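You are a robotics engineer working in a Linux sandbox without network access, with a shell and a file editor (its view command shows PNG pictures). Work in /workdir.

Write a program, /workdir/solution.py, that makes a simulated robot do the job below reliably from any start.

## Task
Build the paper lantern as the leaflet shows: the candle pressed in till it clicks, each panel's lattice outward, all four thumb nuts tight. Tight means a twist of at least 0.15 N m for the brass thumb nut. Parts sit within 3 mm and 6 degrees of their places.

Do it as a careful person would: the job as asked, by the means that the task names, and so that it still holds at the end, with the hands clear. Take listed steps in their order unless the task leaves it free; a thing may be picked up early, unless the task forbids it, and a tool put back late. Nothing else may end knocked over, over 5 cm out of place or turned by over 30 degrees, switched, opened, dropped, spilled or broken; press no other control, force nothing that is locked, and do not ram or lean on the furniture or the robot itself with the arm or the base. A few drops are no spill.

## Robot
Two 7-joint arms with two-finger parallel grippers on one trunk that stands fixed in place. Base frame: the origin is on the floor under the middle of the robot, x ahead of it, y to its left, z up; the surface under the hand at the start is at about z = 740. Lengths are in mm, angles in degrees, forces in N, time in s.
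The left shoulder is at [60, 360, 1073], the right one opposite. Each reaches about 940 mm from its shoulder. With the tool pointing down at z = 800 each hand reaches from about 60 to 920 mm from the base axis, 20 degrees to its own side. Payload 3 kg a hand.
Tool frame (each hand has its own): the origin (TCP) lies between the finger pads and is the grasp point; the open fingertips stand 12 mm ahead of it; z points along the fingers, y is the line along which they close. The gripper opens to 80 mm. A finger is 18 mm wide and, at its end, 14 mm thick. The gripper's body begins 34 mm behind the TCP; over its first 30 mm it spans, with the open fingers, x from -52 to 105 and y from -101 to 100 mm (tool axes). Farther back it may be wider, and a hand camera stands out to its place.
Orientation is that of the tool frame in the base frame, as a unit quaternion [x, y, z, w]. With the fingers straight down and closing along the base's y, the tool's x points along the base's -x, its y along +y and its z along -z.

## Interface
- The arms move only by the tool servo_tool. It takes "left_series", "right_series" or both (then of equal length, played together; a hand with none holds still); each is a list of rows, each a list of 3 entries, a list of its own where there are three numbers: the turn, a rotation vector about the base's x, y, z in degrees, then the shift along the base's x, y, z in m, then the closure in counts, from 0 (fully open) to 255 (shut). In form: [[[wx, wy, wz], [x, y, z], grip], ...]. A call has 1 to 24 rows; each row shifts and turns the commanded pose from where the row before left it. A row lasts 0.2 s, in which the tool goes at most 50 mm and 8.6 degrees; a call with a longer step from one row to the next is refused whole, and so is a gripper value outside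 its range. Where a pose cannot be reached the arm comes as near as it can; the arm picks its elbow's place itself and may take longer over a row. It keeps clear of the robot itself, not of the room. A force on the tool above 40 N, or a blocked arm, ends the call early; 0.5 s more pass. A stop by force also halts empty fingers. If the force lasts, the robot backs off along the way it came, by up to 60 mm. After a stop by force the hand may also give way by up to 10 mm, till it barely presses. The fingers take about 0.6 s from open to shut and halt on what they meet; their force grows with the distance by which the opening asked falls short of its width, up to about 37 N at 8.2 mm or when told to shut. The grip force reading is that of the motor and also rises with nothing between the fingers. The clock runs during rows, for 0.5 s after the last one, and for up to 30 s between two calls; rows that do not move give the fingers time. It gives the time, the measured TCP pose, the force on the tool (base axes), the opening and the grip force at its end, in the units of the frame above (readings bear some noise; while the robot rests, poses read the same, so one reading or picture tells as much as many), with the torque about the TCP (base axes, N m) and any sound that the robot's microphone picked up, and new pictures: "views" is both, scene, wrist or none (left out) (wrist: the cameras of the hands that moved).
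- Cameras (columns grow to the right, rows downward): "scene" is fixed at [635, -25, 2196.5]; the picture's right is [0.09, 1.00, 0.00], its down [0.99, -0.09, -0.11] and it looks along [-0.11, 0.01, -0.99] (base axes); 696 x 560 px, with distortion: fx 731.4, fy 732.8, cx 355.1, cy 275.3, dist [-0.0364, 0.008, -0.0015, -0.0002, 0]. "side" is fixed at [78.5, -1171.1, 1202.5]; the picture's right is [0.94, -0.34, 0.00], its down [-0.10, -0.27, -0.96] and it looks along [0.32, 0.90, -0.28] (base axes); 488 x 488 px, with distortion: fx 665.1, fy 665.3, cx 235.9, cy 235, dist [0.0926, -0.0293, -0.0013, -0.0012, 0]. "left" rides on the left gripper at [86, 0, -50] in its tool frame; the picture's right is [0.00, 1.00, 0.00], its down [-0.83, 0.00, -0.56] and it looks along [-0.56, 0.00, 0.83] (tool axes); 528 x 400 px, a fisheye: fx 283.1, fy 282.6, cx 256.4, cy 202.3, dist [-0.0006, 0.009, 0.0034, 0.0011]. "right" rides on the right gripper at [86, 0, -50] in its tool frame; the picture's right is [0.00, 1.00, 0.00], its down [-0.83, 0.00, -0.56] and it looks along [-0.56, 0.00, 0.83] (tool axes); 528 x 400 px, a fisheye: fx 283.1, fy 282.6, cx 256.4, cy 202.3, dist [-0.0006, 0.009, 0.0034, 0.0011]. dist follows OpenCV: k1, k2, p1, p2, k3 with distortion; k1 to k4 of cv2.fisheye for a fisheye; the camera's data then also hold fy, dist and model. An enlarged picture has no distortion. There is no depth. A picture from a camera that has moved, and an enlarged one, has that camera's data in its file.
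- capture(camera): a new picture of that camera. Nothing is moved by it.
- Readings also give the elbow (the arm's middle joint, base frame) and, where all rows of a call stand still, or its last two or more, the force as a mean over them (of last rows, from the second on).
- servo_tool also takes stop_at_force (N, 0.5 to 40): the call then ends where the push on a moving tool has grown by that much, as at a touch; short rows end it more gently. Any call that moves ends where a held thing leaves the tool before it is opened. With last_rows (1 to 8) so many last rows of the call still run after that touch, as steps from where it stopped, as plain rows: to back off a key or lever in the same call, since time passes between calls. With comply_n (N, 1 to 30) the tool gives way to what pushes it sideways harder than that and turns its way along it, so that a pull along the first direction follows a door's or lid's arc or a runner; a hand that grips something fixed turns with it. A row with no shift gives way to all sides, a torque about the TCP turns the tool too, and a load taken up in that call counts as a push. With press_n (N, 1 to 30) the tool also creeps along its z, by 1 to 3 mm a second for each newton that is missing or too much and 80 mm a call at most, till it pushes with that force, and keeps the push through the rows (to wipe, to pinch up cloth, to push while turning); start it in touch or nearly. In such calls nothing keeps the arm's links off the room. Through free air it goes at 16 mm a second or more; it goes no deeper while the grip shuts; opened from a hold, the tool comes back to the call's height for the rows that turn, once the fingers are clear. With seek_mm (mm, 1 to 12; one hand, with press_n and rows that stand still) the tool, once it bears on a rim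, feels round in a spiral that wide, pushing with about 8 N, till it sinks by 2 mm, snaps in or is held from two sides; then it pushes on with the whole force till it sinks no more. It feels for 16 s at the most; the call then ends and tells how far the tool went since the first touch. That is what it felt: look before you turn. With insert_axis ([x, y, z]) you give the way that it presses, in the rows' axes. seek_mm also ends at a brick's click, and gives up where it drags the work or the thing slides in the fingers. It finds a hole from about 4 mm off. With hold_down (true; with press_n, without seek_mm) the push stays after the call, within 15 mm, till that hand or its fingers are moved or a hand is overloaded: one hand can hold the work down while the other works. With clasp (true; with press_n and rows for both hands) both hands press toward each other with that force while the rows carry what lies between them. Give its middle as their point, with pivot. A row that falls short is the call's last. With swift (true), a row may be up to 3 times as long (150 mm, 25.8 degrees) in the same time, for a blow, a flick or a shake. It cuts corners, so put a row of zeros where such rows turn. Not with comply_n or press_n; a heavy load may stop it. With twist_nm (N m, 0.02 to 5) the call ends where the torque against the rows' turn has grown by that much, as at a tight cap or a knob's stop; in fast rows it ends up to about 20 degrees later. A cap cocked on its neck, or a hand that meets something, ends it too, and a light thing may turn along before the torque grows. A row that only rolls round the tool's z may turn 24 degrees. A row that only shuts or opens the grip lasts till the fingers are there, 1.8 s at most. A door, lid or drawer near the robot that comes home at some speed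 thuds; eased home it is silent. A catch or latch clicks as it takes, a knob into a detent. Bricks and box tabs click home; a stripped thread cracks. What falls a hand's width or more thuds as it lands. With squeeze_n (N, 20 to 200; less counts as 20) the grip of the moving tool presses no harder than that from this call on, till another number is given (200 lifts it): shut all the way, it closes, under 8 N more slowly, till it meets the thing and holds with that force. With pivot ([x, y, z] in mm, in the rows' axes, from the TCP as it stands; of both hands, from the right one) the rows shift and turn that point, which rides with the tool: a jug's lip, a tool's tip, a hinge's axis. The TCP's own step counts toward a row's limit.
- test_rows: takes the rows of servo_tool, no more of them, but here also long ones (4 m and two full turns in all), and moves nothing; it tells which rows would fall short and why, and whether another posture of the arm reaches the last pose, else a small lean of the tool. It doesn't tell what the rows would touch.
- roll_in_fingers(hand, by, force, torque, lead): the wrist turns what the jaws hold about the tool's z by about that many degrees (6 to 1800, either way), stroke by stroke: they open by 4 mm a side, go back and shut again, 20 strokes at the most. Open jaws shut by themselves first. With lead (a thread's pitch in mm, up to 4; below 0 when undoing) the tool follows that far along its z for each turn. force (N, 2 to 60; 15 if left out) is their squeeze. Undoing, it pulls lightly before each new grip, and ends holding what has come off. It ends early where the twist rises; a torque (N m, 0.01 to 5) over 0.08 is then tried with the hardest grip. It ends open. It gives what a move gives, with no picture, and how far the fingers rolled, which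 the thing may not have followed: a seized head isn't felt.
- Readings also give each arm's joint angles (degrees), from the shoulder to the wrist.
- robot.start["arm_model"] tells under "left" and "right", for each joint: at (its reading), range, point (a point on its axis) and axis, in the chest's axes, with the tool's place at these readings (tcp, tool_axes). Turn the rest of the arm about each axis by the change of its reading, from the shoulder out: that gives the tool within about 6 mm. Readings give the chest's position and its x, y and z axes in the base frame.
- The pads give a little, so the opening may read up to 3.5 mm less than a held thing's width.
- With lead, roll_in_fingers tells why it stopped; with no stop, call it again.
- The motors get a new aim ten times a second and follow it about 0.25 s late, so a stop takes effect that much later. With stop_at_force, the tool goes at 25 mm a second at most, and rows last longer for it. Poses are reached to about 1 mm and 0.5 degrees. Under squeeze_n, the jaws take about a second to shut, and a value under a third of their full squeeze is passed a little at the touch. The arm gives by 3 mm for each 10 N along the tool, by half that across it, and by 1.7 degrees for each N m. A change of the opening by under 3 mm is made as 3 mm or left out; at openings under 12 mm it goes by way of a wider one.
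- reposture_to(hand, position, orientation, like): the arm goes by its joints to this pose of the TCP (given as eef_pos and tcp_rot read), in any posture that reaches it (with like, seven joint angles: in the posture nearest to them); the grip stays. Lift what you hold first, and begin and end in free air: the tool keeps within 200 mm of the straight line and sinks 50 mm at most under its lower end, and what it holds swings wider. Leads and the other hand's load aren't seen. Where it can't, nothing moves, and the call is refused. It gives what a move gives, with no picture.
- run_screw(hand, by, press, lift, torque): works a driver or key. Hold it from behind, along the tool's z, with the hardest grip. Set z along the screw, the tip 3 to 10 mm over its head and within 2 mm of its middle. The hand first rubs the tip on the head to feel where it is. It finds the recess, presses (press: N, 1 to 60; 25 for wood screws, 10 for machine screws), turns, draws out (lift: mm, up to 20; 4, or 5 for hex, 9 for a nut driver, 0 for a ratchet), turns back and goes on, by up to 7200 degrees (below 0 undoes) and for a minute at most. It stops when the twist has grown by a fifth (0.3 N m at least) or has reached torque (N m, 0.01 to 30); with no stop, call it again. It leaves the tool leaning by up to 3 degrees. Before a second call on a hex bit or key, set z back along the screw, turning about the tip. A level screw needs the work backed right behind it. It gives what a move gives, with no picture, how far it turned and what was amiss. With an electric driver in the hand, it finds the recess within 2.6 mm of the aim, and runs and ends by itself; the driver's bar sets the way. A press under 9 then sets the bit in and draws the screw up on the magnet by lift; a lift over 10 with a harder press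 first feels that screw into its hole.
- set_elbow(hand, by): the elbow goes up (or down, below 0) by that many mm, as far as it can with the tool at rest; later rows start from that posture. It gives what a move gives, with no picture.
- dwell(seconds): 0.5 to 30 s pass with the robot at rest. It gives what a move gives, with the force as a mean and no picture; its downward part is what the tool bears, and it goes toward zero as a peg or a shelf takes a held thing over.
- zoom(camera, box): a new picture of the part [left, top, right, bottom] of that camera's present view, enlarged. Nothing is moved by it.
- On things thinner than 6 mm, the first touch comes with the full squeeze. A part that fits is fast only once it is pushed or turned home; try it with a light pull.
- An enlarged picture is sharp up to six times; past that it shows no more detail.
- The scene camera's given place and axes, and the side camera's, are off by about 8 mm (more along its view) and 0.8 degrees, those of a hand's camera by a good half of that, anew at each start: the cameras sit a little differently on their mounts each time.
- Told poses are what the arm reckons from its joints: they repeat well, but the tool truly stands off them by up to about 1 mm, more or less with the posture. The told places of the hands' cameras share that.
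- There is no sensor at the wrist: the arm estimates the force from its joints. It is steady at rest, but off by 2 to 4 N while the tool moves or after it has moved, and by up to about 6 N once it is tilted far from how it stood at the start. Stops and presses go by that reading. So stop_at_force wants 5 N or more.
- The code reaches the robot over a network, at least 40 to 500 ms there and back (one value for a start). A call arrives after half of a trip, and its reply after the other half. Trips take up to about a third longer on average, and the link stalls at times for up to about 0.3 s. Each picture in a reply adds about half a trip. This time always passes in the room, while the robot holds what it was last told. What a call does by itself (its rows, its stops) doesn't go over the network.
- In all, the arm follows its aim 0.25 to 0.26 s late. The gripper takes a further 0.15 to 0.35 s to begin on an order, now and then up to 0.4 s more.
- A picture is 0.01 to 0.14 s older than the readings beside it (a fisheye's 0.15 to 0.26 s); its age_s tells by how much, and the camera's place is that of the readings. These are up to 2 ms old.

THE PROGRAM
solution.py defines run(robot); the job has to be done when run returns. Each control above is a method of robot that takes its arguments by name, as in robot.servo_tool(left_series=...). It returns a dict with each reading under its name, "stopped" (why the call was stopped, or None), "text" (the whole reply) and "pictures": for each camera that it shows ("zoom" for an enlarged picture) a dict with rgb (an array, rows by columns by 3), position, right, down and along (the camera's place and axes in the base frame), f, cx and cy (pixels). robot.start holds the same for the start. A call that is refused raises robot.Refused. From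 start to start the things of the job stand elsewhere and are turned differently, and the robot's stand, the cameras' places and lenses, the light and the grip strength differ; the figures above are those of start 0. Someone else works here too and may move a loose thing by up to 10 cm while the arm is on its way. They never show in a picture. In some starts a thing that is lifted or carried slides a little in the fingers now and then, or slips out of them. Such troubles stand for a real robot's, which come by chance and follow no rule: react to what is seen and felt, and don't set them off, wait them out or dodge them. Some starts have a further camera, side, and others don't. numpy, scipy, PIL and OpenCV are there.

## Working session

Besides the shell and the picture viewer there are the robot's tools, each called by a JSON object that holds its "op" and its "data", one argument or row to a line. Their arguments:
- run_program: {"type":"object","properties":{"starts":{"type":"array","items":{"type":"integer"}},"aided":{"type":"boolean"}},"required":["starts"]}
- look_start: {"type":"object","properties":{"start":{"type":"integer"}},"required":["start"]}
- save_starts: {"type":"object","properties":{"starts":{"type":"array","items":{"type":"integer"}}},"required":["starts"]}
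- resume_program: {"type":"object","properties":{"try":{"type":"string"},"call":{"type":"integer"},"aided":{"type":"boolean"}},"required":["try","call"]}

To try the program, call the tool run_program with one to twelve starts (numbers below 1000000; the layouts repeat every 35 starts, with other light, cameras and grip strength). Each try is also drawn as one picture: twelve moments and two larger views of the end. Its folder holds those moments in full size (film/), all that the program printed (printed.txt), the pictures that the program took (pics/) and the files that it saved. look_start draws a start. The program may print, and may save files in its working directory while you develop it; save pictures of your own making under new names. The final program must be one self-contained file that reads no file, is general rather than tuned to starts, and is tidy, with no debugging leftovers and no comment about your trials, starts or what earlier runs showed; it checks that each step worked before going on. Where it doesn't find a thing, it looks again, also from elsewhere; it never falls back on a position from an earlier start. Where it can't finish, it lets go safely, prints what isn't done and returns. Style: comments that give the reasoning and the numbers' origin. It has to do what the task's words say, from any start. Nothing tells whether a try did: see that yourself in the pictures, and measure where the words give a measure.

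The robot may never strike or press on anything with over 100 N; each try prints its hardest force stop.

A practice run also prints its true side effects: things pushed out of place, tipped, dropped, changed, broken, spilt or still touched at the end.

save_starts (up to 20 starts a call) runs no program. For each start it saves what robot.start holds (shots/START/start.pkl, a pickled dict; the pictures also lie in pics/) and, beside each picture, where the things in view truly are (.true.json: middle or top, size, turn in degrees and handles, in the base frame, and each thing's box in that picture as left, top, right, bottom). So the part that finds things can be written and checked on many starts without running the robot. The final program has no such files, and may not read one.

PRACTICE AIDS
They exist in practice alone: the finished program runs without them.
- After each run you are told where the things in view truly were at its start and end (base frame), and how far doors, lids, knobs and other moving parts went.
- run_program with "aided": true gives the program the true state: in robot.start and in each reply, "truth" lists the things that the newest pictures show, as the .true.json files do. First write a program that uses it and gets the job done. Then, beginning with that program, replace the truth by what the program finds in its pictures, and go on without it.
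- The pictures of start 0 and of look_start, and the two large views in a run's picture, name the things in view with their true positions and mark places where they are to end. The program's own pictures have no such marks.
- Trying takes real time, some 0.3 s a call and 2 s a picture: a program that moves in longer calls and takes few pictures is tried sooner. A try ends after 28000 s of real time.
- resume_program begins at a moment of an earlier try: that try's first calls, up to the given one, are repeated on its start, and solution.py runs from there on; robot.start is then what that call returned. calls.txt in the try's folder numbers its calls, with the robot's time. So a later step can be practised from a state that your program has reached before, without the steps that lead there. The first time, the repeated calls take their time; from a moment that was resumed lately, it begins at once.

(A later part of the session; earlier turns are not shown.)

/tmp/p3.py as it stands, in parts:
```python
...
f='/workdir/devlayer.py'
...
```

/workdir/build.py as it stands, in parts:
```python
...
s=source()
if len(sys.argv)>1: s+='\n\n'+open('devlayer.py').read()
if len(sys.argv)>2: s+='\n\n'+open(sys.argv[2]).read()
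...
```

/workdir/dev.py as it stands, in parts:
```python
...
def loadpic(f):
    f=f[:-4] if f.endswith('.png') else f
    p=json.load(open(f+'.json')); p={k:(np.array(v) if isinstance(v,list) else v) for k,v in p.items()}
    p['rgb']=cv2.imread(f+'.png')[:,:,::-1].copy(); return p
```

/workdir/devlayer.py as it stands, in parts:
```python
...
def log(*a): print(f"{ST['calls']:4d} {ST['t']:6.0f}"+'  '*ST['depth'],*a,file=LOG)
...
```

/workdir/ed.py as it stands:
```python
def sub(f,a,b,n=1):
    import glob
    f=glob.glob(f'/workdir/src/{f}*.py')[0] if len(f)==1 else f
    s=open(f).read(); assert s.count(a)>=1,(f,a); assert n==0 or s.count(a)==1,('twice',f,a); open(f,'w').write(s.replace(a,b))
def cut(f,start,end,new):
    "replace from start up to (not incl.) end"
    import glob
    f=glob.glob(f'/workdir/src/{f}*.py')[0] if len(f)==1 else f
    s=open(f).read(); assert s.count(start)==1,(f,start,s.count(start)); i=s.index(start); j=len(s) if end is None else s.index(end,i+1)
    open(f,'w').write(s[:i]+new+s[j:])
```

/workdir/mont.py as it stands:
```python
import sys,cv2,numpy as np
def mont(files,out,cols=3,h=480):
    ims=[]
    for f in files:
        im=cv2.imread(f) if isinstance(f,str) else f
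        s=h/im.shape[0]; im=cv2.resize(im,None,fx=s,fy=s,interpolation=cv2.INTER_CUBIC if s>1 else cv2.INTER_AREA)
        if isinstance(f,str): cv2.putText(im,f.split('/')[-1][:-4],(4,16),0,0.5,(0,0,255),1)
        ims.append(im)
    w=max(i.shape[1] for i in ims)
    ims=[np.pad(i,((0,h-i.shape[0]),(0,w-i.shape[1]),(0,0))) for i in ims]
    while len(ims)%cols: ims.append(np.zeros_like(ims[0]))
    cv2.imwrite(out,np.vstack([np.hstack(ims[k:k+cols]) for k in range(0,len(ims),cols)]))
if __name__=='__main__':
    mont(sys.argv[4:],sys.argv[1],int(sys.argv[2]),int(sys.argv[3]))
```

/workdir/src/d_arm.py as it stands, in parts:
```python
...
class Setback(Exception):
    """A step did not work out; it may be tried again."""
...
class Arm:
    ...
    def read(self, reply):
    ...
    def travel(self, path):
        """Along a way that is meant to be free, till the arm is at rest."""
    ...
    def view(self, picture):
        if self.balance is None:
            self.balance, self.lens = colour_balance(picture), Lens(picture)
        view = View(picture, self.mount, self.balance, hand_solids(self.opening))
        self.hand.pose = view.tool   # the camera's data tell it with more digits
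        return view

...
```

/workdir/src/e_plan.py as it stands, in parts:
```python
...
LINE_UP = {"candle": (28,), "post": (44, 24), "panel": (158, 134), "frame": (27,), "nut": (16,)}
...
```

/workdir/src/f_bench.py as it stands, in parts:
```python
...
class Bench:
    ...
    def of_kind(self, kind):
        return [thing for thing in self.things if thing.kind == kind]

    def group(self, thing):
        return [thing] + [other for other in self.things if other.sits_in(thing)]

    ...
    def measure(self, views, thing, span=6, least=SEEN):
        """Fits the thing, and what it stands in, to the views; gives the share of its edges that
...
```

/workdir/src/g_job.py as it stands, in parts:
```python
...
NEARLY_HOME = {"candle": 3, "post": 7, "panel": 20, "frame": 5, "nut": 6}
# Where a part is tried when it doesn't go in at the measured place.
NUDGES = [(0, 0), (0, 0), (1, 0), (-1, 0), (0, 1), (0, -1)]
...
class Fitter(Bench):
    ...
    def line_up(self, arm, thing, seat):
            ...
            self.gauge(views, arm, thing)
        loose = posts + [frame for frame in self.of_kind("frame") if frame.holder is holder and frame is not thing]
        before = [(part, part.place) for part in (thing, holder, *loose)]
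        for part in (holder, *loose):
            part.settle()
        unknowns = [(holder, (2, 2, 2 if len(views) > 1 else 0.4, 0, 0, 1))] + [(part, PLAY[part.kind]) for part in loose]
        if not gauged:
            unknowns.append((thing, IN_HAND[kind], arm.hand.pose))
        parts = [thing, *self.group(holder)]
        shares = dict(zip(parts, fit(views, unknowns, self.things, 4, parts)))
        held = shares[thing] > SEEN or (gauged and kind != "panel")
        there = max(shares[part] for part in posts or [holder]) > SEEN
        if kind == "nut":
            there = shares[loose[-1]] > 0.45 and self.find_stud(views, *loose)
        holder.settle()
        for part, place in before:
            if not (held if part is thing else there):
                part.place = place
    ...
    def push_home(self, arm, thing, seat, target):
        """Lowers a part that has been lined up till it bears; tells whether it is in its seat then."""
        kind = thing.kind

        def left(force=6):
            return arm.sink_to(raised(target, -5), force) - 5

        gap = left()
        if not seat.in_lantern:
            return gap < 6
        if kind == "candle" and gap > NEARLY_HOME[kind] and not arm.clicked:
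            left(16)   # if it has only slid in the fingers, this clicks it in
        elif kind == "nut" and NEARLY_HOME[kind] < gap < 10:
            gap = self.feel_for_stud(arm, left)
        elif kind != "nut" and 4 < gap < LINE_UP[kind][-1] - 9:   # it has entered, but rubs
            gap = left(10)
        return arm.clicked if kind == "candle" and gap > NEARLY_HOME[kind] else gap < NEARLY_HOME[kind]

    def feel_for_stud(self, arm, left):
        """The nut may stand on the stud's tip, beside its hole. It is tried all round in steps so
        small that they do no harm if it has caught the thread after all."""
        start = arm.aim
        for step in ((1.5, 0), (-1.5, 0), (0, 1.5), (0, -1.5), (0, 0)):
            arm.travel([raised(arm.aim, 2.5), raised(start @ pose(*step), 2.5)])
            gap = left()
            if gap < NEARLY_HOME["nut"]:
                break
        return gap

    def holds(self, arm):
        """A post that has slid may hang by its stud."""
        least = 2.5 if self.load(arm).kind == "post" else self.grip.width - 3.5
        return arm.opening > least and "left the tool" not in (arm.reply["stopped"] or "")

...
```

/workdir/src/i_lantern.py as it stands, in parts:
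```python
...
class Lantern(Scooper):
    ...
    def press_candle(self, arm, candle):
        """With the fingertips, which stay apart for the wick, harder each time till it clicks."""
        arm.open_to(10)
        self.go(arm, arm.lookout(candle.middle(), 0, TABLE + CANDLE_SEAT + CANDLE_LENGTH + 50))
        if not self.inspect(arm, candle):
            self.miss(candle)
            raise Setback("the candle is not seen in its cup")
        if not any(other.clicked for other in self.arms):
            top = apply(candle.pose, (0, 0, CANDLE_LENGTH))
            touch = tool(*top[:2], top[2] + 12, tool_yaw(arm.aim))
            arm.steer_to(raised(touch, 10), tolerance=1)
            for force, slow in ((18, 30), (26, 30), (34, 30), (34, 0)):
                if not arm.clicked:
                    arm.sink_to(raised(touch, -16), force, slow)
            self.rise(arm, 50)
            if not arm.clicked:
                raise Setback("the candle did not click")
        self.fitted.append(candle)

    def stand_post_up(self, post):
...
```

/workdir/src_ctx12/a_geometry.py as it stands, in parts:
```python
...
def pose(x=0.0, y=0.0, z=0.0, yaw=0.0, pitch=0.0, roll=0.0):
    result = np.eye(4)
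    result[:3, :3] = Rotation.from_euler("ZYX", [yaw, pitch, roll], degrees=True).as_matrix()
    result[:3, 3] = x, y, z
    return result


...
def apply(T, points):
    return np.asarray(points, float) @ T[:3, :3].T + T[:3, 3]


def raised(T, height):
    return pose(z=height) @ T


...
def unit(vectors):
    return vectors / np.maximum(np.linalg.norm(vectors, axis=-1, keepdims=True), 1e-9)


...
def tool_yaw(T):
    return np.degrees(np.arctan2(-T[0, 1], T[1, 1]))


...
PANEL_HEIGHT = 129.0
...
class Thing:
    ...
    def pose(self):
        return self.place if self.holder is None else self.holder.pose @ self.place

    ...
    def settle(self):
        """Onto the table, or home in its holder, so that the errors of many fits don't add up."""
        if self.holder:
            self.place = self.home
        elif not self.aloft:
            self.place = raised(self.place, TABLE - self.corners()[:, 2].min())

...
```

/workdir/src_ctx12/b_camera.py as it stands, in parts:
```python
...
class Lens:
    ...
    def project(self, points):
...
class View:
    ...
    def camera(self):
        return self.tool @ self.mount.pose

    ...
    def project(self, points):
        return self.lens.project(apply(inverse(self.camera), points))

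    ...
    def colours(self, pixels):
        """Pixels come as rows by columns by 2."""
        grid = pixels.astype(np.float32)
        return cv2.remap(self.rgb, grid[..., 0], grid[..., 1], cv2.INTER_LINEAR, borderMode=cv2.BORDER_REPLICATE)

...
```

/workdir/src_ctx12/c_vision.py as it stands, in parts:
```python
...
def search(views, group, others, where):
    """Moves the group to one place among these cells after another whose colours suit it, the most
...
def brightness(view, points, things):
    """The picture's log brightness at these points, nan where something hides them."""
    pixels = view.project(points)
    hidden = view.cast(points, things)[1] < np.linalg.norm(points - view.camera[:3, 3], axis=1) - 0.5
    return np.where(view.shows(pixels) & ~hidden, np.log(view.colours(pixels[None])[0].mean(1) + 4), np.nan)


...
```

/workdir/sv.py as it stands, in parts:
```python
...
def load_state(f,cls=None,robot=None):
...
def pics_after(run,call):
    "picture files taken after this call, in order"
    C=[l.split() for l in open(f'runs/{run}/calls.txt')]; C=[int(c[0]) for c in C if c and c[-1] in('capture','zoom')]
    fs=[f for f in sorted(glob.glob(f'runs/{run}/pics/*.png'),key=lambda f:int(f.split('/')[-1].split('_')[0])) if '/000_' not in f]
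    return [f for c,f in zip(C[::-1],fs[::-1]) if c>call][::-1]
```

View /workdir/m.png

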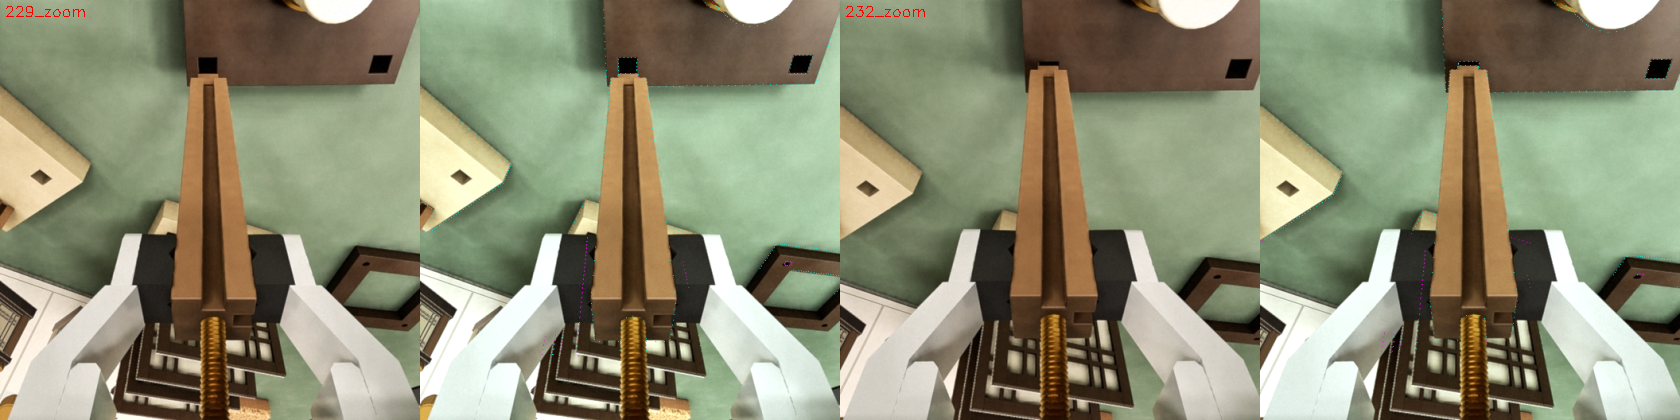

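```bash
cd /workdir; cat > t_cs.py <<'E'
import sys,re,glob,numpy as np
N=r'(-?[\d.]+)'
for d in sorted(sum([glob.glob(f'runs/{b}_*') for b in sys.argv[1:]],[])):
    L=[re.sub(' +',' ',l) for l in open(d+'/log.txt')]
    for i,l in enumerate(L):
        m=re.search(rf'> lower (\w+) candle\(.*seat\({N} {N} 772.5\|{N}',l)
        if m:
            x,y,a=map(float,m.groups()[1:]); out=''; 
            for k in L[i+1:i+14]:
                if 'fit 1 candle' in k and 'base' in k: out+=' z'+re.search(rf'base\({N} {N} {N}',k).group(3)
                n=re.search(rf'line_up .*seat\({N} {N}',k)
                if n:
                    dx,dy=float(n.group(1))-x,float(n.group(2))-y; c,s=np.cos(np.radians(a)),np.sin(np.radians(a)); out+=' along %.1f across %.1f'%(c*dx+s*dy,c*dy-s*dx)
                n=re.search(r'sink_to .*\|\S+ (\S+) .* => (\S+)',k)
                if n: out+=f' lean {n.group(1)[:3]} gap %.1f'%(float(n.group(2))-5)
                n=re.search(r'stretch (\d+)',k)
                if n: out+=' s'+n.group(1)
                if 'lower =>' in k: break
            print(d[5:],m.group(1),out); break
E
python3 t_cs.py 035 044 056
```

```text
035_start19 right  z-0.4 along -0.4 across 0.8 s473 lean 46. gap 5.8 lean 46. gap 0.7
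035_start22 right  z-1.4 along -0.4 across -0.5 s408 lean 44. gap -0.7
035_start23 right  z0.1 along -0.4 across 0.3 s623 lean 44. gap 1.0
035_start24 left  z-2.2 along -0.2 across 0.3 s480 lean 43. gap 0.8
035_start26 right  z-1.2 along 0.3 across -0.3 s359 lean 44. gap 0.4
035_start28 right  z-1.3 along 0.8 across -0.0 s480 lean 44. gap 0.5
035_start31 right  z-0.5 along 0.6 across 0.3 s599 lean 48. gap 0.3
035_start38 right  z-1.2 along 1.4 across 0.2 s647 lean 45. gap 0.1
035_start47 right  z-0.2 along 0.8 across -0.7 s302 lean 44. gap 6.5 lean 44. gap 0.6
035_start49 right  z-1.3 along 0.9 across -0.1 s543 lean 44. gap 0.5
035_start53 right  z-0.3 along -0.5 across -0.1 s594 lean 51. gap 0.8
035_start69 left  z0.0 along 0.0 across 0.0 s412 lean 44. gap 0.5
044_start74 right  z-0.8 along 0.2 across -0.0 s488 lean 44. gap 5.8 lean 44. gap 0.3
044_start75 right  z-0.3 along 1.3 across 0.1 s409 lean 44. gap 0.7
044_start76 right  z-0.6 along 0.3 across 0.5 s343 lean 44. gap 0.7
044_start77 right  z-0.8 along 1.0 across -0.3 s427 lean 50. gap 0.2
044_start78 right  z-1.0 along 0.6 across 0.2 s626 lean 44. gap 0.6
044_start79 right  z-1.6 along 0.8 across -0.1 s401 lean 44. gap 0.5
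044_start80 left  z-0.2 along 0.4 across 0.2 s452 lean 45. gap 0.2
044_start81 right  z-1.9 along 2.2 across -1.3 s310 lean 44. gap 7.4 lean 44. gap 0.3
044_start82 right  z-0.8 along 0.5 across -0.0 s305 lean 44. gap 0.5
044_start83 right  z-0.9 along 0.0 across -0.5 s272 lean 44. gap 0.1
044_start84 right 
044_start85 right  z-1.1 along -0.0 across 1.2 s324 lean 39. gap 0.5
056_start86 right  z-1.1 along 0.3 across -0.1 s403 lean 44. gap 0.2
056_start87 right  z-0.7 along 0.3 across 1.0 s624 lean 45. gap 0.2
056_start88 right  z-1.9 along 0.7 across 0.6 s595 lean 50. gap -1.1
056_start89 right  z-1.3 along 0.5 across -0.2 s472 lean 44. gap 0.2
056_start90 right  z-1.8 along 0.3 across 0.5 s394 lean 44. gap 0.7
056_start91 right  z-1.1 along -0.1 across 0.7 s407 lean 44. gap 0.3
056_start92 left  z-0.8 along -0.3 across 2.5 s425 lean 43. gap 6.4 lean 43. gap -0.0
056_start93 right  z-0.3 along 0.5 across -2.2 s594 lean 44. gap 1.2
056_start94 left  z-0.2 along 0.5 across 0.7 s519 lean 45. gap 0.2
056_start96 right  z-1.3 along -0.0 across 0.7 s357 lean 44. gap 0.1
056_start97 left  z-0.5 along -0.6 across -0.0 s436 lean 44. gap 0.6
```

```bash
cd /workdir; cat > /tmp/p.py <<'E'
from ed import *
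sub('g','''        parts = [thing, *self.group(holder)]
''','''        # What has play of its own would mislead, where the holder's edges show well enough.
        parts = [thing, holder] + [part for part in self.group(holder)[1:] if "candle" != part.kind and kind != "post"]
''')
cut('g','''        if kind == "candle" and gap > NEARLY_HOME[kind] and not arm.clicked:''','''    def holds(self, arm):''','''        if kind == "candle" and gap > NEARLY_HOME[kind] and not arm.clicked:
            gap = left(16)   # its chamfer guides it in; if it has only slid in the fingers, this may click it in
        elif kind != "nut" and 4 < gap < LINE_UP[kind][-1] - 9:   # it has entered, but rubs
            gap = left(10)
        if kind == "candle" and arm.clicked:
            return True
        if kind in ON_THE_RIM and ON_THE_RIM[kind][0] < gap < ON_THE_RIM[kind][1] and self.holds(arm):
            gap = self.feel_around(arm, thing, left)
        return gap < NEARLY_HOME[kind]

    def feel_around(self, arm, thing, left):
        """Tries a part all round, in steps so small that they do no harm if it has entered after all."""
        start, axes = arm.aim, pose(yaw=tool_yaw(arm.aim))[:3, :2]
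        for step in ((-1.5, 0), (1.5, 0), (0, 1.5), (0, -1.5), (0, 0)):
            arm.travel([raised(arm.aim, 2.5), raised(pose(*axes @ step) @ start, 2.5)])
            gap = left(12 if thing.kind == "candle" else 6)
            if gap < ON_THE_RIM[thing.kind][0]:
                break
        return gap

''')
sub('g','''# Where a part is tried when''','''# Between these, a part may be standing on the rim of its hole, or a nut on the stud's tip.
ON_THE_RIM = {"candle": (3, 11), "post": (14, 20), "nut": (6, 10)}
# Where a part is tried when''')
sub('i','''                raise Setback("the candle did not click")
        self.fitted.append(candle)''','''                raise Setback("the candle did not click")
        candle.settle()
        self.fitted.append(candle)''')
sub('devlayer.py','feel_for_stud','feel_around')
E
python3 /tmp/p.py; sed -n '/def push_home/,/def holds/p' src/g_job.py; sed -n '/def feel_along/,/def open_to/p' src/d_arm.py; awk '$1>=272 && $1<=300' runs/044_start76/log.txt | sed 's/  */ /g' | cut -c1-200 | grep -vE "joints|touch" | head -40
```

```text
    def push_home(self, arm, thing, seat, target):
        """Lowers a part that has been lined up till it bears; tells whether it is in its seat then."""
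        kind = thing.kind

        def left(force=6):
            return arm.sink_to(raised(target, -5), force) - 5

        gap = left()
        if not seat.in_lantern:
            return gap < 6
        if kind == "candle" and gap > NEARLY_HOME[kind] and not arm.clicked:
            gap = left(16)   # its chamfer guides it in; if it has only slid in the fingers, this may click it in
        elif kind != "nut" and 4 < gap < LINE_UP[kind][-1] - 9:   # it has entered, but rubs
            gap = left(10)
        if kind == "candle" and arm.clicked:
            return True
        if kind in ON_THE_RIM and ON_THE_RIM[kind][0] < gap < ON_THE_RIM[kind][1] and self.holds(arm):
            gap = self.feel_around(arm, thing, left)
        return gap < NEARLY_HOME[kind]

    def feel_around(self, arm, thing, left):
        """Tries a part all round, in steps so small that they do no harm if it has entered after all."""
        start, axes = arm.aim, pose(yaw=tool_yaw(arm.aim))[:3, :2]
        for step in ((-1.5, 0), (1.5, 0), (0, 1.5), (0, -1.5), (0, 0)):
            arm.travel([raised(arm.aim, 2.5), raised(pose(*axes @ step) @ start, 2.5)])
            gap = left(12 if thing.kind == "candle" else 6)
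            if gap < ON_THE_RIM[thing.kind][0]:
                break
        return gap

    def holds(self, arm):
    def feel_along(self, shift, force, last=14.0):
        """Moves by this much or till it pushes with that force; tells whether it does. A stop comes
        0.25 s late, which adds 20 N at full speed, so the last mm are taken at 10 mm a second."""
        end = pose(*shift) @ self.aim
        near = between(self.aim, end, max(0.0, 1 - last / max(np.linalg.norm(shift), 1)))
        return self.follow(line(self.aim, near, 5) + line(near, end, 2), stop_at_force=force) is not None

    def sink_to(self, target, force, last=14.0):
        """Straight down to the target's height or till it pushes with that force; gives how far
        over the target it ended."""
        self.feel_along((0, 0, target[2, 3] - self.hand.pose[2, 3]), force, last)
        return self.hand.pose[2, 3] - target[2, 3]

    def open_to(self, width, **options):
 276 572 steer 6 miss [-0.47 0.77 0.01] lag [-0.22 1.63 1.74] q7 -97.7 -92 stretch 412
 278 581 sink_to left (408.4 43.2 878.9|45.6 0.0 180.0) 6 => 5.02
 278 581 lower => True
 278 581 > finish left panel(397.1 31.8 770.0|-134.3 -0.0 -0.2) seat(397.8 31.5 770.0|-134.1 0.0 0.0)
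 278 581 > release left panel(397.1 31.8 770.0|-134.3 -0.0 -0.2) seat(397.8 31.5 770.0|-134.1 0.0 0.0)
 281 584 fit 1 panel:1.00 base:0.78 post:0.84 post:0.97 post:0.94 candle:0.80 | base(0.2 -0.2 0.2|0.0 0.0 0.0) panel(-0.2 0.2 0.2|-0.2 0.0 0.5) 
 282 587 > fit_panel 
 284 594 plan => right panel(619.9 194.5 748.0|-86.3 0.0 0.0) grip(15.0 0.0 114.0|-0.0 0.0 180.0)c0.6 seat(399.3 -53.4 770.0|-44.1 0.0 0.0)
 288 602 fit 1 panel:0.38 panel stand:0.93 panel:0.99 panel:0.91 | panel stand(1.1 -0.4 -0.2|-0.2 0.0 0.0) panel(0.5 -0.3 -0.2|3.4 0.0 0.6) panel(1.0 -0.4 -0.2|-0.3 0.0 -1.8) panel(1.2 -0.3 -0.2|-0.6 
 288 602 fit 1 panel:0.32 panel stand:0.93 panel:0.99 panel:0.91 | panel stand(1.1 -0.4 -0.2|-0.2 0.0 0.0) panel(0.8 -0.4 -0.2|2.1 0.0 2.1) panel(1.0 -0.4 -0.2|-0.3 0.0 -1.8) panel(1.2 -0.3 -0.2|-0.6 
 288 602 fit 1 panel:0.98 panel stand:0.96 panel:0.99 panel:0.92 | panel stand(1.1 -0.4 -0.3|-0.2 0.0 0.0) panel(0.6 -0.5 -0.2|-0.2 -0.0 0.1) panel(1.0 -0.4 -0.3|-0.3 0.0 -1.8) panel(1.2 -0.3 -0.3|-0.
 288 602 > grasp right panel(619.4 193.9 748.0|-86.5 0.0 2.1) grip(15.0 0.0 114.0|-0.0 0.0 180.0)c0.6
 291 608 steer 3 miss [-0. 0.32 0.51] lag [ 0.8 -0.42 1.1 ] q7 -41.2 -49 stretch 680
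 293 612 shut 4.4 39.7
 293 612 grasp => [-0.04 -0. 1. ]
 294 614 > put right panel(618.8 193.8 772.4|-86.1 -0.3 2.2) seat(399.3 -53.4 770.0|-44.1 0.0 0.0)
 294 614 > lower right panel(618.8 193.8 772.4|-86.1 -0.3 2.2) seat(399.3 -53.4 770.0|-44.1 0.0 0.0) 0 0 False
 297 617 fit 2 panel:0.96 | panel(0.3 -0.2 -0.3|-0.1 -0.1 -0.0) 
 297 617 fit 2 panel:0.93 | panel(-0.5 -0.3 -4.4|-0.1 -1.3 0.1) 
 297 617 fit 2 panel:0.95 | panel(-0.6 -0.2 2.3|-0.1 -1.4 0.1) 
 297 617 fit 2 panel:0.95 | panel(-0.7 -0.2 8.7|-0.1 -1.5 0.2) 
 297 617 fit 2 panel:0.94 | panel(-0.8 -0.2 15.1|-0.1 -1.7 0.2) 
 297 617 gauge_load right panel(518.4 126.9 958.7|-43.9 -0.4 0.2) => 0.96
 299 621 fit 1 panel:0.95 base:0.79 post:0.97 post:0.62 post:0.25 post:0.78 panel:0.72 candle:0.76 | base(-0.1 0.5 -0.4|-0.0 0.0 0.0) post(-0.2 0.8 -0.4|-0.4 -0.2 0.0) post(-1.1 -0.5 -0.4|1.3 0.1 -0.0
 299 621 line_up right panel(399.0 -53.2 927.1|-43.9 -0.4 0.2) seat(398.9 -53.0 770.0|-44.1 0.0 0.0) => True True
 300 624 steer 1 miss [-1.01 0.1 0.89] lag [ 0.67 -0.86 1.61] q7 -102.7 -96 stretch 411
```

```bash
cd /workdir; awk '$1>=300 && $1<=372' runs/044_start76/log.txt | sed 's/  */ /g' | grep -E "fit 1 panel.*base|line_up|sink_to.*[0-9]{2}\.[0-9]+$|> lower|gauge_load" | cut -c1-235 | head -32; python3 - <<'E'
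from sv import *
from mont import mont
fs=pics_after('044_start76',294); print([f.split('/')[-1] for f in fs[:6]])
mont(fs[:4],'m.png',4,380)
E
```

```text
 302 626 fit 1 panel:0.91 base:0.72 post:1.00 post:0.67 post:0.84 panel:0.71 candle:0.64 | base(0.3 0.4 -0.7|-0.0 0.0 0.0) post(0.4 0.8 -0.7|-0.4 -0.4 0.1) post(-0.8 -0.2 -0.7|-0.7 -0.0 0.3) 
 302 626 line_up right panel(399.2 -53.2 904.2|-43.9 -0.4 0.2) seat(398.8 -52.5 770.0|-44.1 0.0 0.0) => True True
 310 643 fit 1 panel:0.92 base:0.55 post:0.95 post:0.75 panel:0.59 candle:0.52 | base(0.1 -0.2 -0.6|-0.2 0.0 0.0) panel(0.0 0.1 -0.6|0.4 0.0 0.5) 
 320 666 > lower left panel(659.4 196.3 772.4|-86.5 -0.1 -2.1) seat(483.8 -51.4 770.0|45.7 0.0 0.0) 0 0 False
 323 672 gauge_load left panel(602.9 127.8 961.4|45.0 -0.1 -0.2) => 0.99
 325 676 fit 1 panel:1.00 base:0.77 post:0.91 post:0.74 post:1.00 post:0.50 panel:1.00 candle:0.61 | base(0.1 0.0 -0.3|0.4 0.0 0.0) post(-0.2 0.1 -0.3|-0.3 -0.0 -0.0) post(-0.1 -0.7 -0.3|-0.3 0.1 -0.1) 
 325 676 line_up left panel(482.0 -52.1 929.9|45.0 -0.1 -0.2) seat(484.1 -51.1 770.0|46.1 0.0 0.0) => True True
 329 682 fit 1 panel:0.97 base:0.76 post:0.97 post:0.77 post:1.00 post:0.38 panel:1.00 candle:0.69 | base(-0.2 -0.1 -0.3|0.1 0.0 0.0) post(-0.7 0.3 -0.3|-0.6 -0.1 -0.1) post(-0.5 -0.2 -0.3|-0.3 0.2 -0.1) 
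 329 682 line_up left panel(483.6 -51.1 904.3|45.0 -0.1 -0.1) seat(484.1 -51.2 770.0|46.2 0.0 0.0) => True True
 339 702 fit 1 panel:0.99 base:0.85 post:0.97 post:0.62 post:0.89 panel:1.00 candle:0.80 | base(-0.2 0.4 -0.6|-0.1 0.0 0.0) panel(-0.2 0.4 -0.6|-0.7 0.0 -0.3) 
 348 720 > lower left panel(697.9 200.1 773.0|-86.4 -0.1 2.1) seat(482.0 33.8 770.0|136.1 0.0 0.0) 0 0 False
 351 725 gauge_load left panel(544.1 92.7 966.8|136.1 3.7 0.1) => 0.95
 353 729 fit 1 panel:0.73 base:0.62 post:0.80 post:0.88 panel:1.00 panel:0.72 candle:0.75 | base(-0.4 -0.6 0.3|-0.1 0.0 0.0) post(-0.5 0.7 0.3|-1.8 0.1 -0.1) post(-0.9 0.2 0.3|0.1 -0.0 -0.0) 
 353 729 line_up left panel(481.5 35.4 927.7|135.8 -0.0 -0.2) seat(482.3 33.0 770.0|136.0 0.0 0.0) => True True
 357 735 fit 1 panel:0.64 base:0.65 post:0.80 post:0.96 panel:1.00 panel:0.72 candle:0.72 | base(-0.0 0.1 0.2|0.0 0.0 0.0) post(-0.6 -0.1 0.2|0.2 0.1 0.1) post(-0.0 -0.5 0.2|-0.5 -0.0 -0.1) 
 357 735 line_up left panel(482.4 33.1 904.2|135.8 -0.0 -0.2) seat(482.2 33.0 770.0|136.0 0.0 0.0) => True True
 363 744 sink_to left (495.5 19.9 872.0|-44.0 3.8 -179.7) 6 => 136.88
 364 746 > lower left panel(482.6 33.4 928.3|135.7 -0.0 -0.1) seat(482.2 33.0 770.0|136.0 0.0 0.0) 0 0 True
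 367 748 gauge_load left panel(538.5 95.6 960.8|136.1 -1.4 -0.3) => 0.93
 369 752 fit 1 panel:0.99 base:0.78 post:0.66 post:0.93 panel:0.05 panel:1.00 panel:0.63 candle:0.56 | base(0.1 -0.8 2.7|-0.1 0.0 0.0) post(-0.3 0.7 2.7|-1.3 0.0 0.9) post(-0.4 -0.0 2.7|-0.2 -0.2 -0.1) 
 369 752 line_up left panel(480.8 33.2 928.6|136.3 -0.3 0.0) seat(482.9 32.5 770.0|135.9 0.0 0.0) => True True
 372 757 fit 1 panel:0.94 base:0.78 post:0.64 post:0.86 panel:1.00 panel:0.73 candle:0.60 | base(0.3 -0.1 2.8|0.0 0.0 0.0) post(-0.2 -0.0 2.8|0.6 0.1 0.6) post(0.3 -0.4 2.8|-0.1 0.1 -0.1) 
 372 757 line_up left panel(482.0 33.7 904.8|136.2 -0.3 -0.0) seat(483.2 32.6 770.0|135.9 0.0 0.0) => True True
['339_zoom.png', '340_zoom.png', '342_zoom.png', '346_zoom.png', '354_zoom.png', '360_zoom.png']
```

View /workdir/m.png

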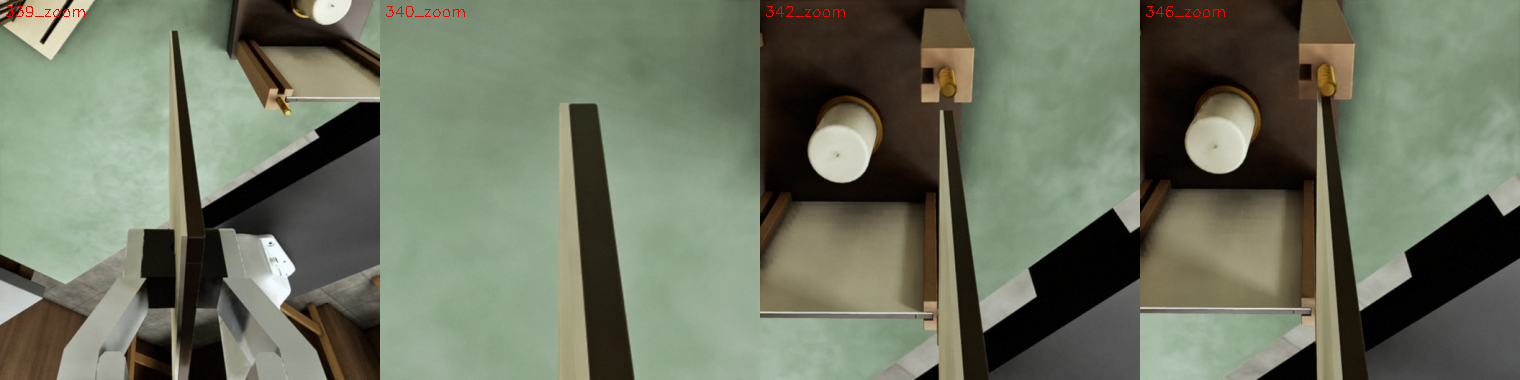

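```bash
cd /workdir; cat > t_lat.py <<'E'
from sv import *
from mont import mont
b=load_state('runs/044_start77/step255.pkl'); a=b.arms[1]
fs=pics_after('044_start77',255)[:4]; P=b.of_kind('panel'); st=b.of_kind('panel stand')[0]
for f in fs:
    v=a.view(loadpic(f)); print(f,b.measure([v],st))
    for panel in P:
      for side in (-1,1):
        border = apply(panel.pose, [(x, 2.25 * side, PANEL_HEIGHT - 4) for x in range(-45, 46, 5)])
        shown = np.isfinite(brightness(v, border, b.things))
        if shown.sum()>8: print('  ',side,shown.sum(),'%.2f'%abs(unit(v.camera[:3, 3] - border[9]) @ panel.pose[:3, 1]),np.median(v.colours(v.project(border[shown])[None])[0], axis=0),end='')
    print()
mont(fs,'m.png',4,380)
E
python3 t_lat.py
```

```text
runs/044_start77/pics/294_zoom.png 0.9743589743589743
   -1 19 0.54 [136.85 107.38  70.59]   -1 19 0.69 [122.2   86.46  55.29]   -1 19 0.70 [79.81 55.28 33.18]
runs/044_start77/pics/296_zoom.png 0.9836065573770492
   -1 19 0.56 [114.77  90.07  58.59]   -1 13 0.70 [76.29 52.97 30.51]
runs/044_start77/pics/298_zoom.png 0.9846153846153847
   -1 19 0.25 [138.46 120.36  84.27]   -1 15 0.44 [109.84  80.01  50.66]   -1 10 0.48 [71.06 48.2  27.05]
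runs/044_start77/pics/301_zoom.png 1.0
   -1 19 0.04 [191.07 181.23 142.27]   -1 16 0.25 [125.34 103.73  70.91]   -1 17 0.30 [89.31 72.78 47.48]
```

View /workdir/m.png

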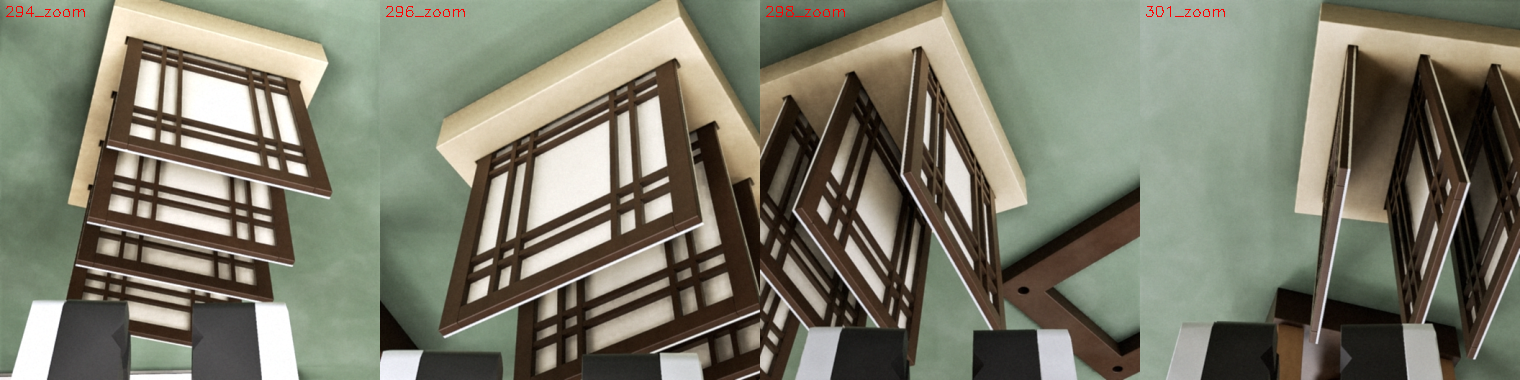

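```bash
cd /workdir; cat > t_lat.py <<'E'
from sv import *
import warnings; warnings.simplefilter('ignore')
R={-1:[],1:[]}
def ratio(v,panel,side,things):
    border,paper=(brightness(v,apply(panel.pose,[(x,2.25*side,PANEL_HEIGHT-d) for x in range(-20,21,4)]),things) for d in (4,14))
    c=paper-border; c=c[np.isfinite(c)]
    if len(c)>5 and abs(unit(v.camera[:3,3]-apply(panel.pose,(0,0,PANEL_HEIGHT)))@panel.pose[:3,1])>0.25: return np.median(c)
for d in sorted(glob.glob('runs/056_*')+glob.glob('runs/044_*'))[int(sys.argv[1])::2]:
    L=open(d+'/log.txt').read().split('\n'); run=d[5:]
    S=[int(l.split()[0]) for l in L if '> fit_panel' in l]
    if not S: continue
    r={-1:[],1:[]}
    for c,n in ((S[0],2),(S[-1],9)):
        if not os.path.exists(f'{d}/step{c}.pkl'): continue
        b=load_state(f'{d}/step{c}.pkl')
        for f in pics_after(run,c)[:n]:
            p=loadpic(f); a=min(b.arms,key=lambda a:0)
            side=[l for l in L if '> lower' in l and int(l.split()[0])>=c][0].split()[4]
            a=[a for a in b.arms if a.name==side][0]; v=a.view(p)
            for h in (b.of_kind('panel stand')[0],b.base):
                ps=[t for t in b.of_kind('panel') if t.holder is h and (n==2)==(h is not b.base)]
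                if ps and b.measure([v],h,6,.7):
                    for t in ps:
                        for s in (-1,1):
                            x=ratio(v,t,s,b.things)
                            if x is not None: r[s].append(round(float(x),2))
    print(run,'lattice',sorted(r[-1])[:4],len(r[-1]),'paper',sorted(r[1])[::-1][:3],len(r[1]),flush=True)
E
(timeout 500 python3 t_lat.py 0 > /tmp/a0 2>&1 & timeout 500 python3 t_lat.py 1 > /tmp/a1 2>&1; wait); cat /tmp/a0 /tmp/a1
```

```text
044_start74 lattice [1.47, 1.52, 1.8] 3 paper [-0.03, -0.04, -0.06] 3
044_start76 lattice [1.49, 1.55, 1.76, 1.88] 4 paper [-0.12] 1
044_start78 lattice [0.92, 1.24, 1.37, 1.42] 8 paper [-0.01, -0.02, -0.05] 3
044_start80 lattice [-0.12, 1.34, 1.53, 1.61] 5 paper [0.03, -0.04, -0.06] 4
044_start84 lattice [-2.29, 1.46, 1.58, 1.64] 5 paper [-0.0, -0.01, -0.03] 5
056_start86 lattice [1.36, 1.57, 1.92] 3 paper [-0.01, -0.02, -0.03] 5
056_start88 lattice [1.34, 1.51, 1.53, 1.68] 5 paper [0.01, 0.01, -0.0] 6
056_start90 lattice [1.3, 1.33, 1.51, 1.79] 5 paper [] 0
056_start92 lattice [1.41, 1.62, 1.85, 2.04] 4 paper [0.11, -0.13] 2
056_start94 lattice [0.11] 1 paper [-0.01] 1
056_start96 lattice [1.13, 1.66, 1.96, 2.01] 4 paper [-0.0] 1
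044_start75 lattice [-1.14, -0.12, 1.24, 1.51] 5 paper [0.01, 0.0, -0.0] 4
044_start77 lattice [1.38, 1.53, 1.56, 1.69] 6 paper [] 0
044_start79 lattice [1.4, 1.64, 1.74, 1.94] 4 paper [-0.01, -0.02, -0.02] 4
044_start81 lattice [-1.82, -0.04, 0.13, 1.51] 6 paper [-0.01, -0.09] 2
044_start83 lattice [1.54, 1.75, 1.86, 1.93] 4 paper [-0.03, -0.03, -0.17] 3
044_start85 lattice [1.45, 1.67, 1.81, 1.99] 4 paper [-0.13] 1
056_start87 lattice [1.51, 1.62, 1.74, 1.85] 4 paper [-0.01, -0.03, -0.06] 5
056_start89 lattice [1.44, 1.6, 1.65, 1.75] 4 paper [-0.07] 1
056_start91 lattice [1.46, 1.5, 1.63, 1.76] 5 paper [-0.04] 1
056_start93 lattice [1.41, 1.52, 1.68, 1.81] 4 paper [-0.01, -0.04, -0.11] 3
056_start97 lattice [1.34, 1.38, 1.53, 1.66] 5 paper [0.03, -0.02, -0.02] 3
```

```bash
cd /workdir && cp -r src src_ctx13 && wc -l src/* && grep -n "def lattice_turn" -A 45 src/c_vision.py && cat t_lat.py && grep -n "lattice_turn" src/*
```

```text
   229 src/a_geometry.py
   153 src/b_camera.py
   326 src/c_vision.py
   249 src/d_arm.py
   212 src/e_plan.py
   413 src/f_bench.py
   575 src/g_job.py
   192 src/h_flat.py
   327 src/i_lantern.py
  2676 total
314:def lattice_turn(views, panel, things):
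315-    """0 if the panel's lattice is where the model has it, 180 if on the other face, else None.
316-    The lattice has a border of dark wood; the paper covers the other face all over."""
317-    evidence = 0.0
318-    for side in (-1, 1):
319-        border = apply(panel.pose, [(x, 2.25 * side, PANEL_HEIGHT - 4) for x in range(-45, 46, 5)])
320-        for view in views:
321-            shown = np.isfinite(brightness(view, border, things))
322-            if shown.sum() > 8 and abs(unit(view.camera[:3, 3] - border[9]) @ panel.pose[:3, 1]) > 0.25:
323-                red, green, _ = np.median(view.colours(view.project(border[shown])[None])[0], axis=0) + 4
324-                # Paper in deep shade is dark too, but not reddish.
325-                evidence -= side * np.clip(min(np.log(110 / green) / 0.3, (np.log(red / green) - 0.1) / 0.08), -1, 1)
326-    return None if abs(evidence) < 0.6 else 180 * (evidence < 0)
from sv import *
import warnings; warnings.simplefilter('ignore')
R={-1:[],1:[]}
def ratio(v,panel,side,things):
    border,paper=(brightness(v,apply(panel.pose,[(x,2.25*side,PANEL_HEIGHT-d) for x in range(-20,21,4)]),things) for d in (4,14))
    c=paper-border; c=c[np.isfinite(c)]
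    if len(c)>5 and abs(unit(v.camera[:3,3]-apply(panel.pose,(0,0,PANEL_HEIGHT)))@panel.pose[:3,1])>0.25: return np.median(c)
for d in sorted(glob.glob('runs/056_*')+glob.glob('runs/044_*'))[int(sys.argv[1])::2]:
    L=open(d+'/log.txt').read().split('\n'); run=d[5:]
    S=[int(l.split()[0]) for l in L if '> fit_panel' in l]
    if not S: continue
    r={-1:[],1:[]}
    for c,n in ((S[0],2),(S[-1],9)):
        if not os.path.exists(f'{d}/step{c}.pkl'): continue
        b=load_state(f'{d}/step{c}.pkl')
        for f in pics_after(run,c)[:n]:
            p=loadpic(f); a=min(b.arms,key=lambda a:0)
            side=[l for l in L if '> lower' in l and int(l.split()[0])>=c][0].split()[4]
            a=[a for a in b.arms if a.name==side][0]; v=a.view(p)
            for h in (b.of_kind('panel stand')[0],b.base):
                ps=[t for t in b.of_kind('panel') if t.holder is h and (n==2)==(h is not b.base)]
                if ps and b.measure([v],h,6,.7):
                    for t in ps:
                        for s in (-1,1):
                            x=ratio(v,t,s,b.things)
                            if x is not None: r[s].append(round(float(x),2))
    print(run,'lattice',sorted(r[-1])[:4],len(r[-1]),'paper',sorted(r[1])[::-1][:3],len(r[1]),flush=True)
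src/c_vision.py:314:def lattice_turn(views, panel, things):
src/i_lantern.py:168:        turns = [lattice_turn([view], panel, self.things) if seen else None for panel in panels]
src/i_lantern.py:171:                turn = self.look_over(arm, panel, lattice_turn, [(turn, 1020, 200) for turn in (-50, 50, -100)])
```

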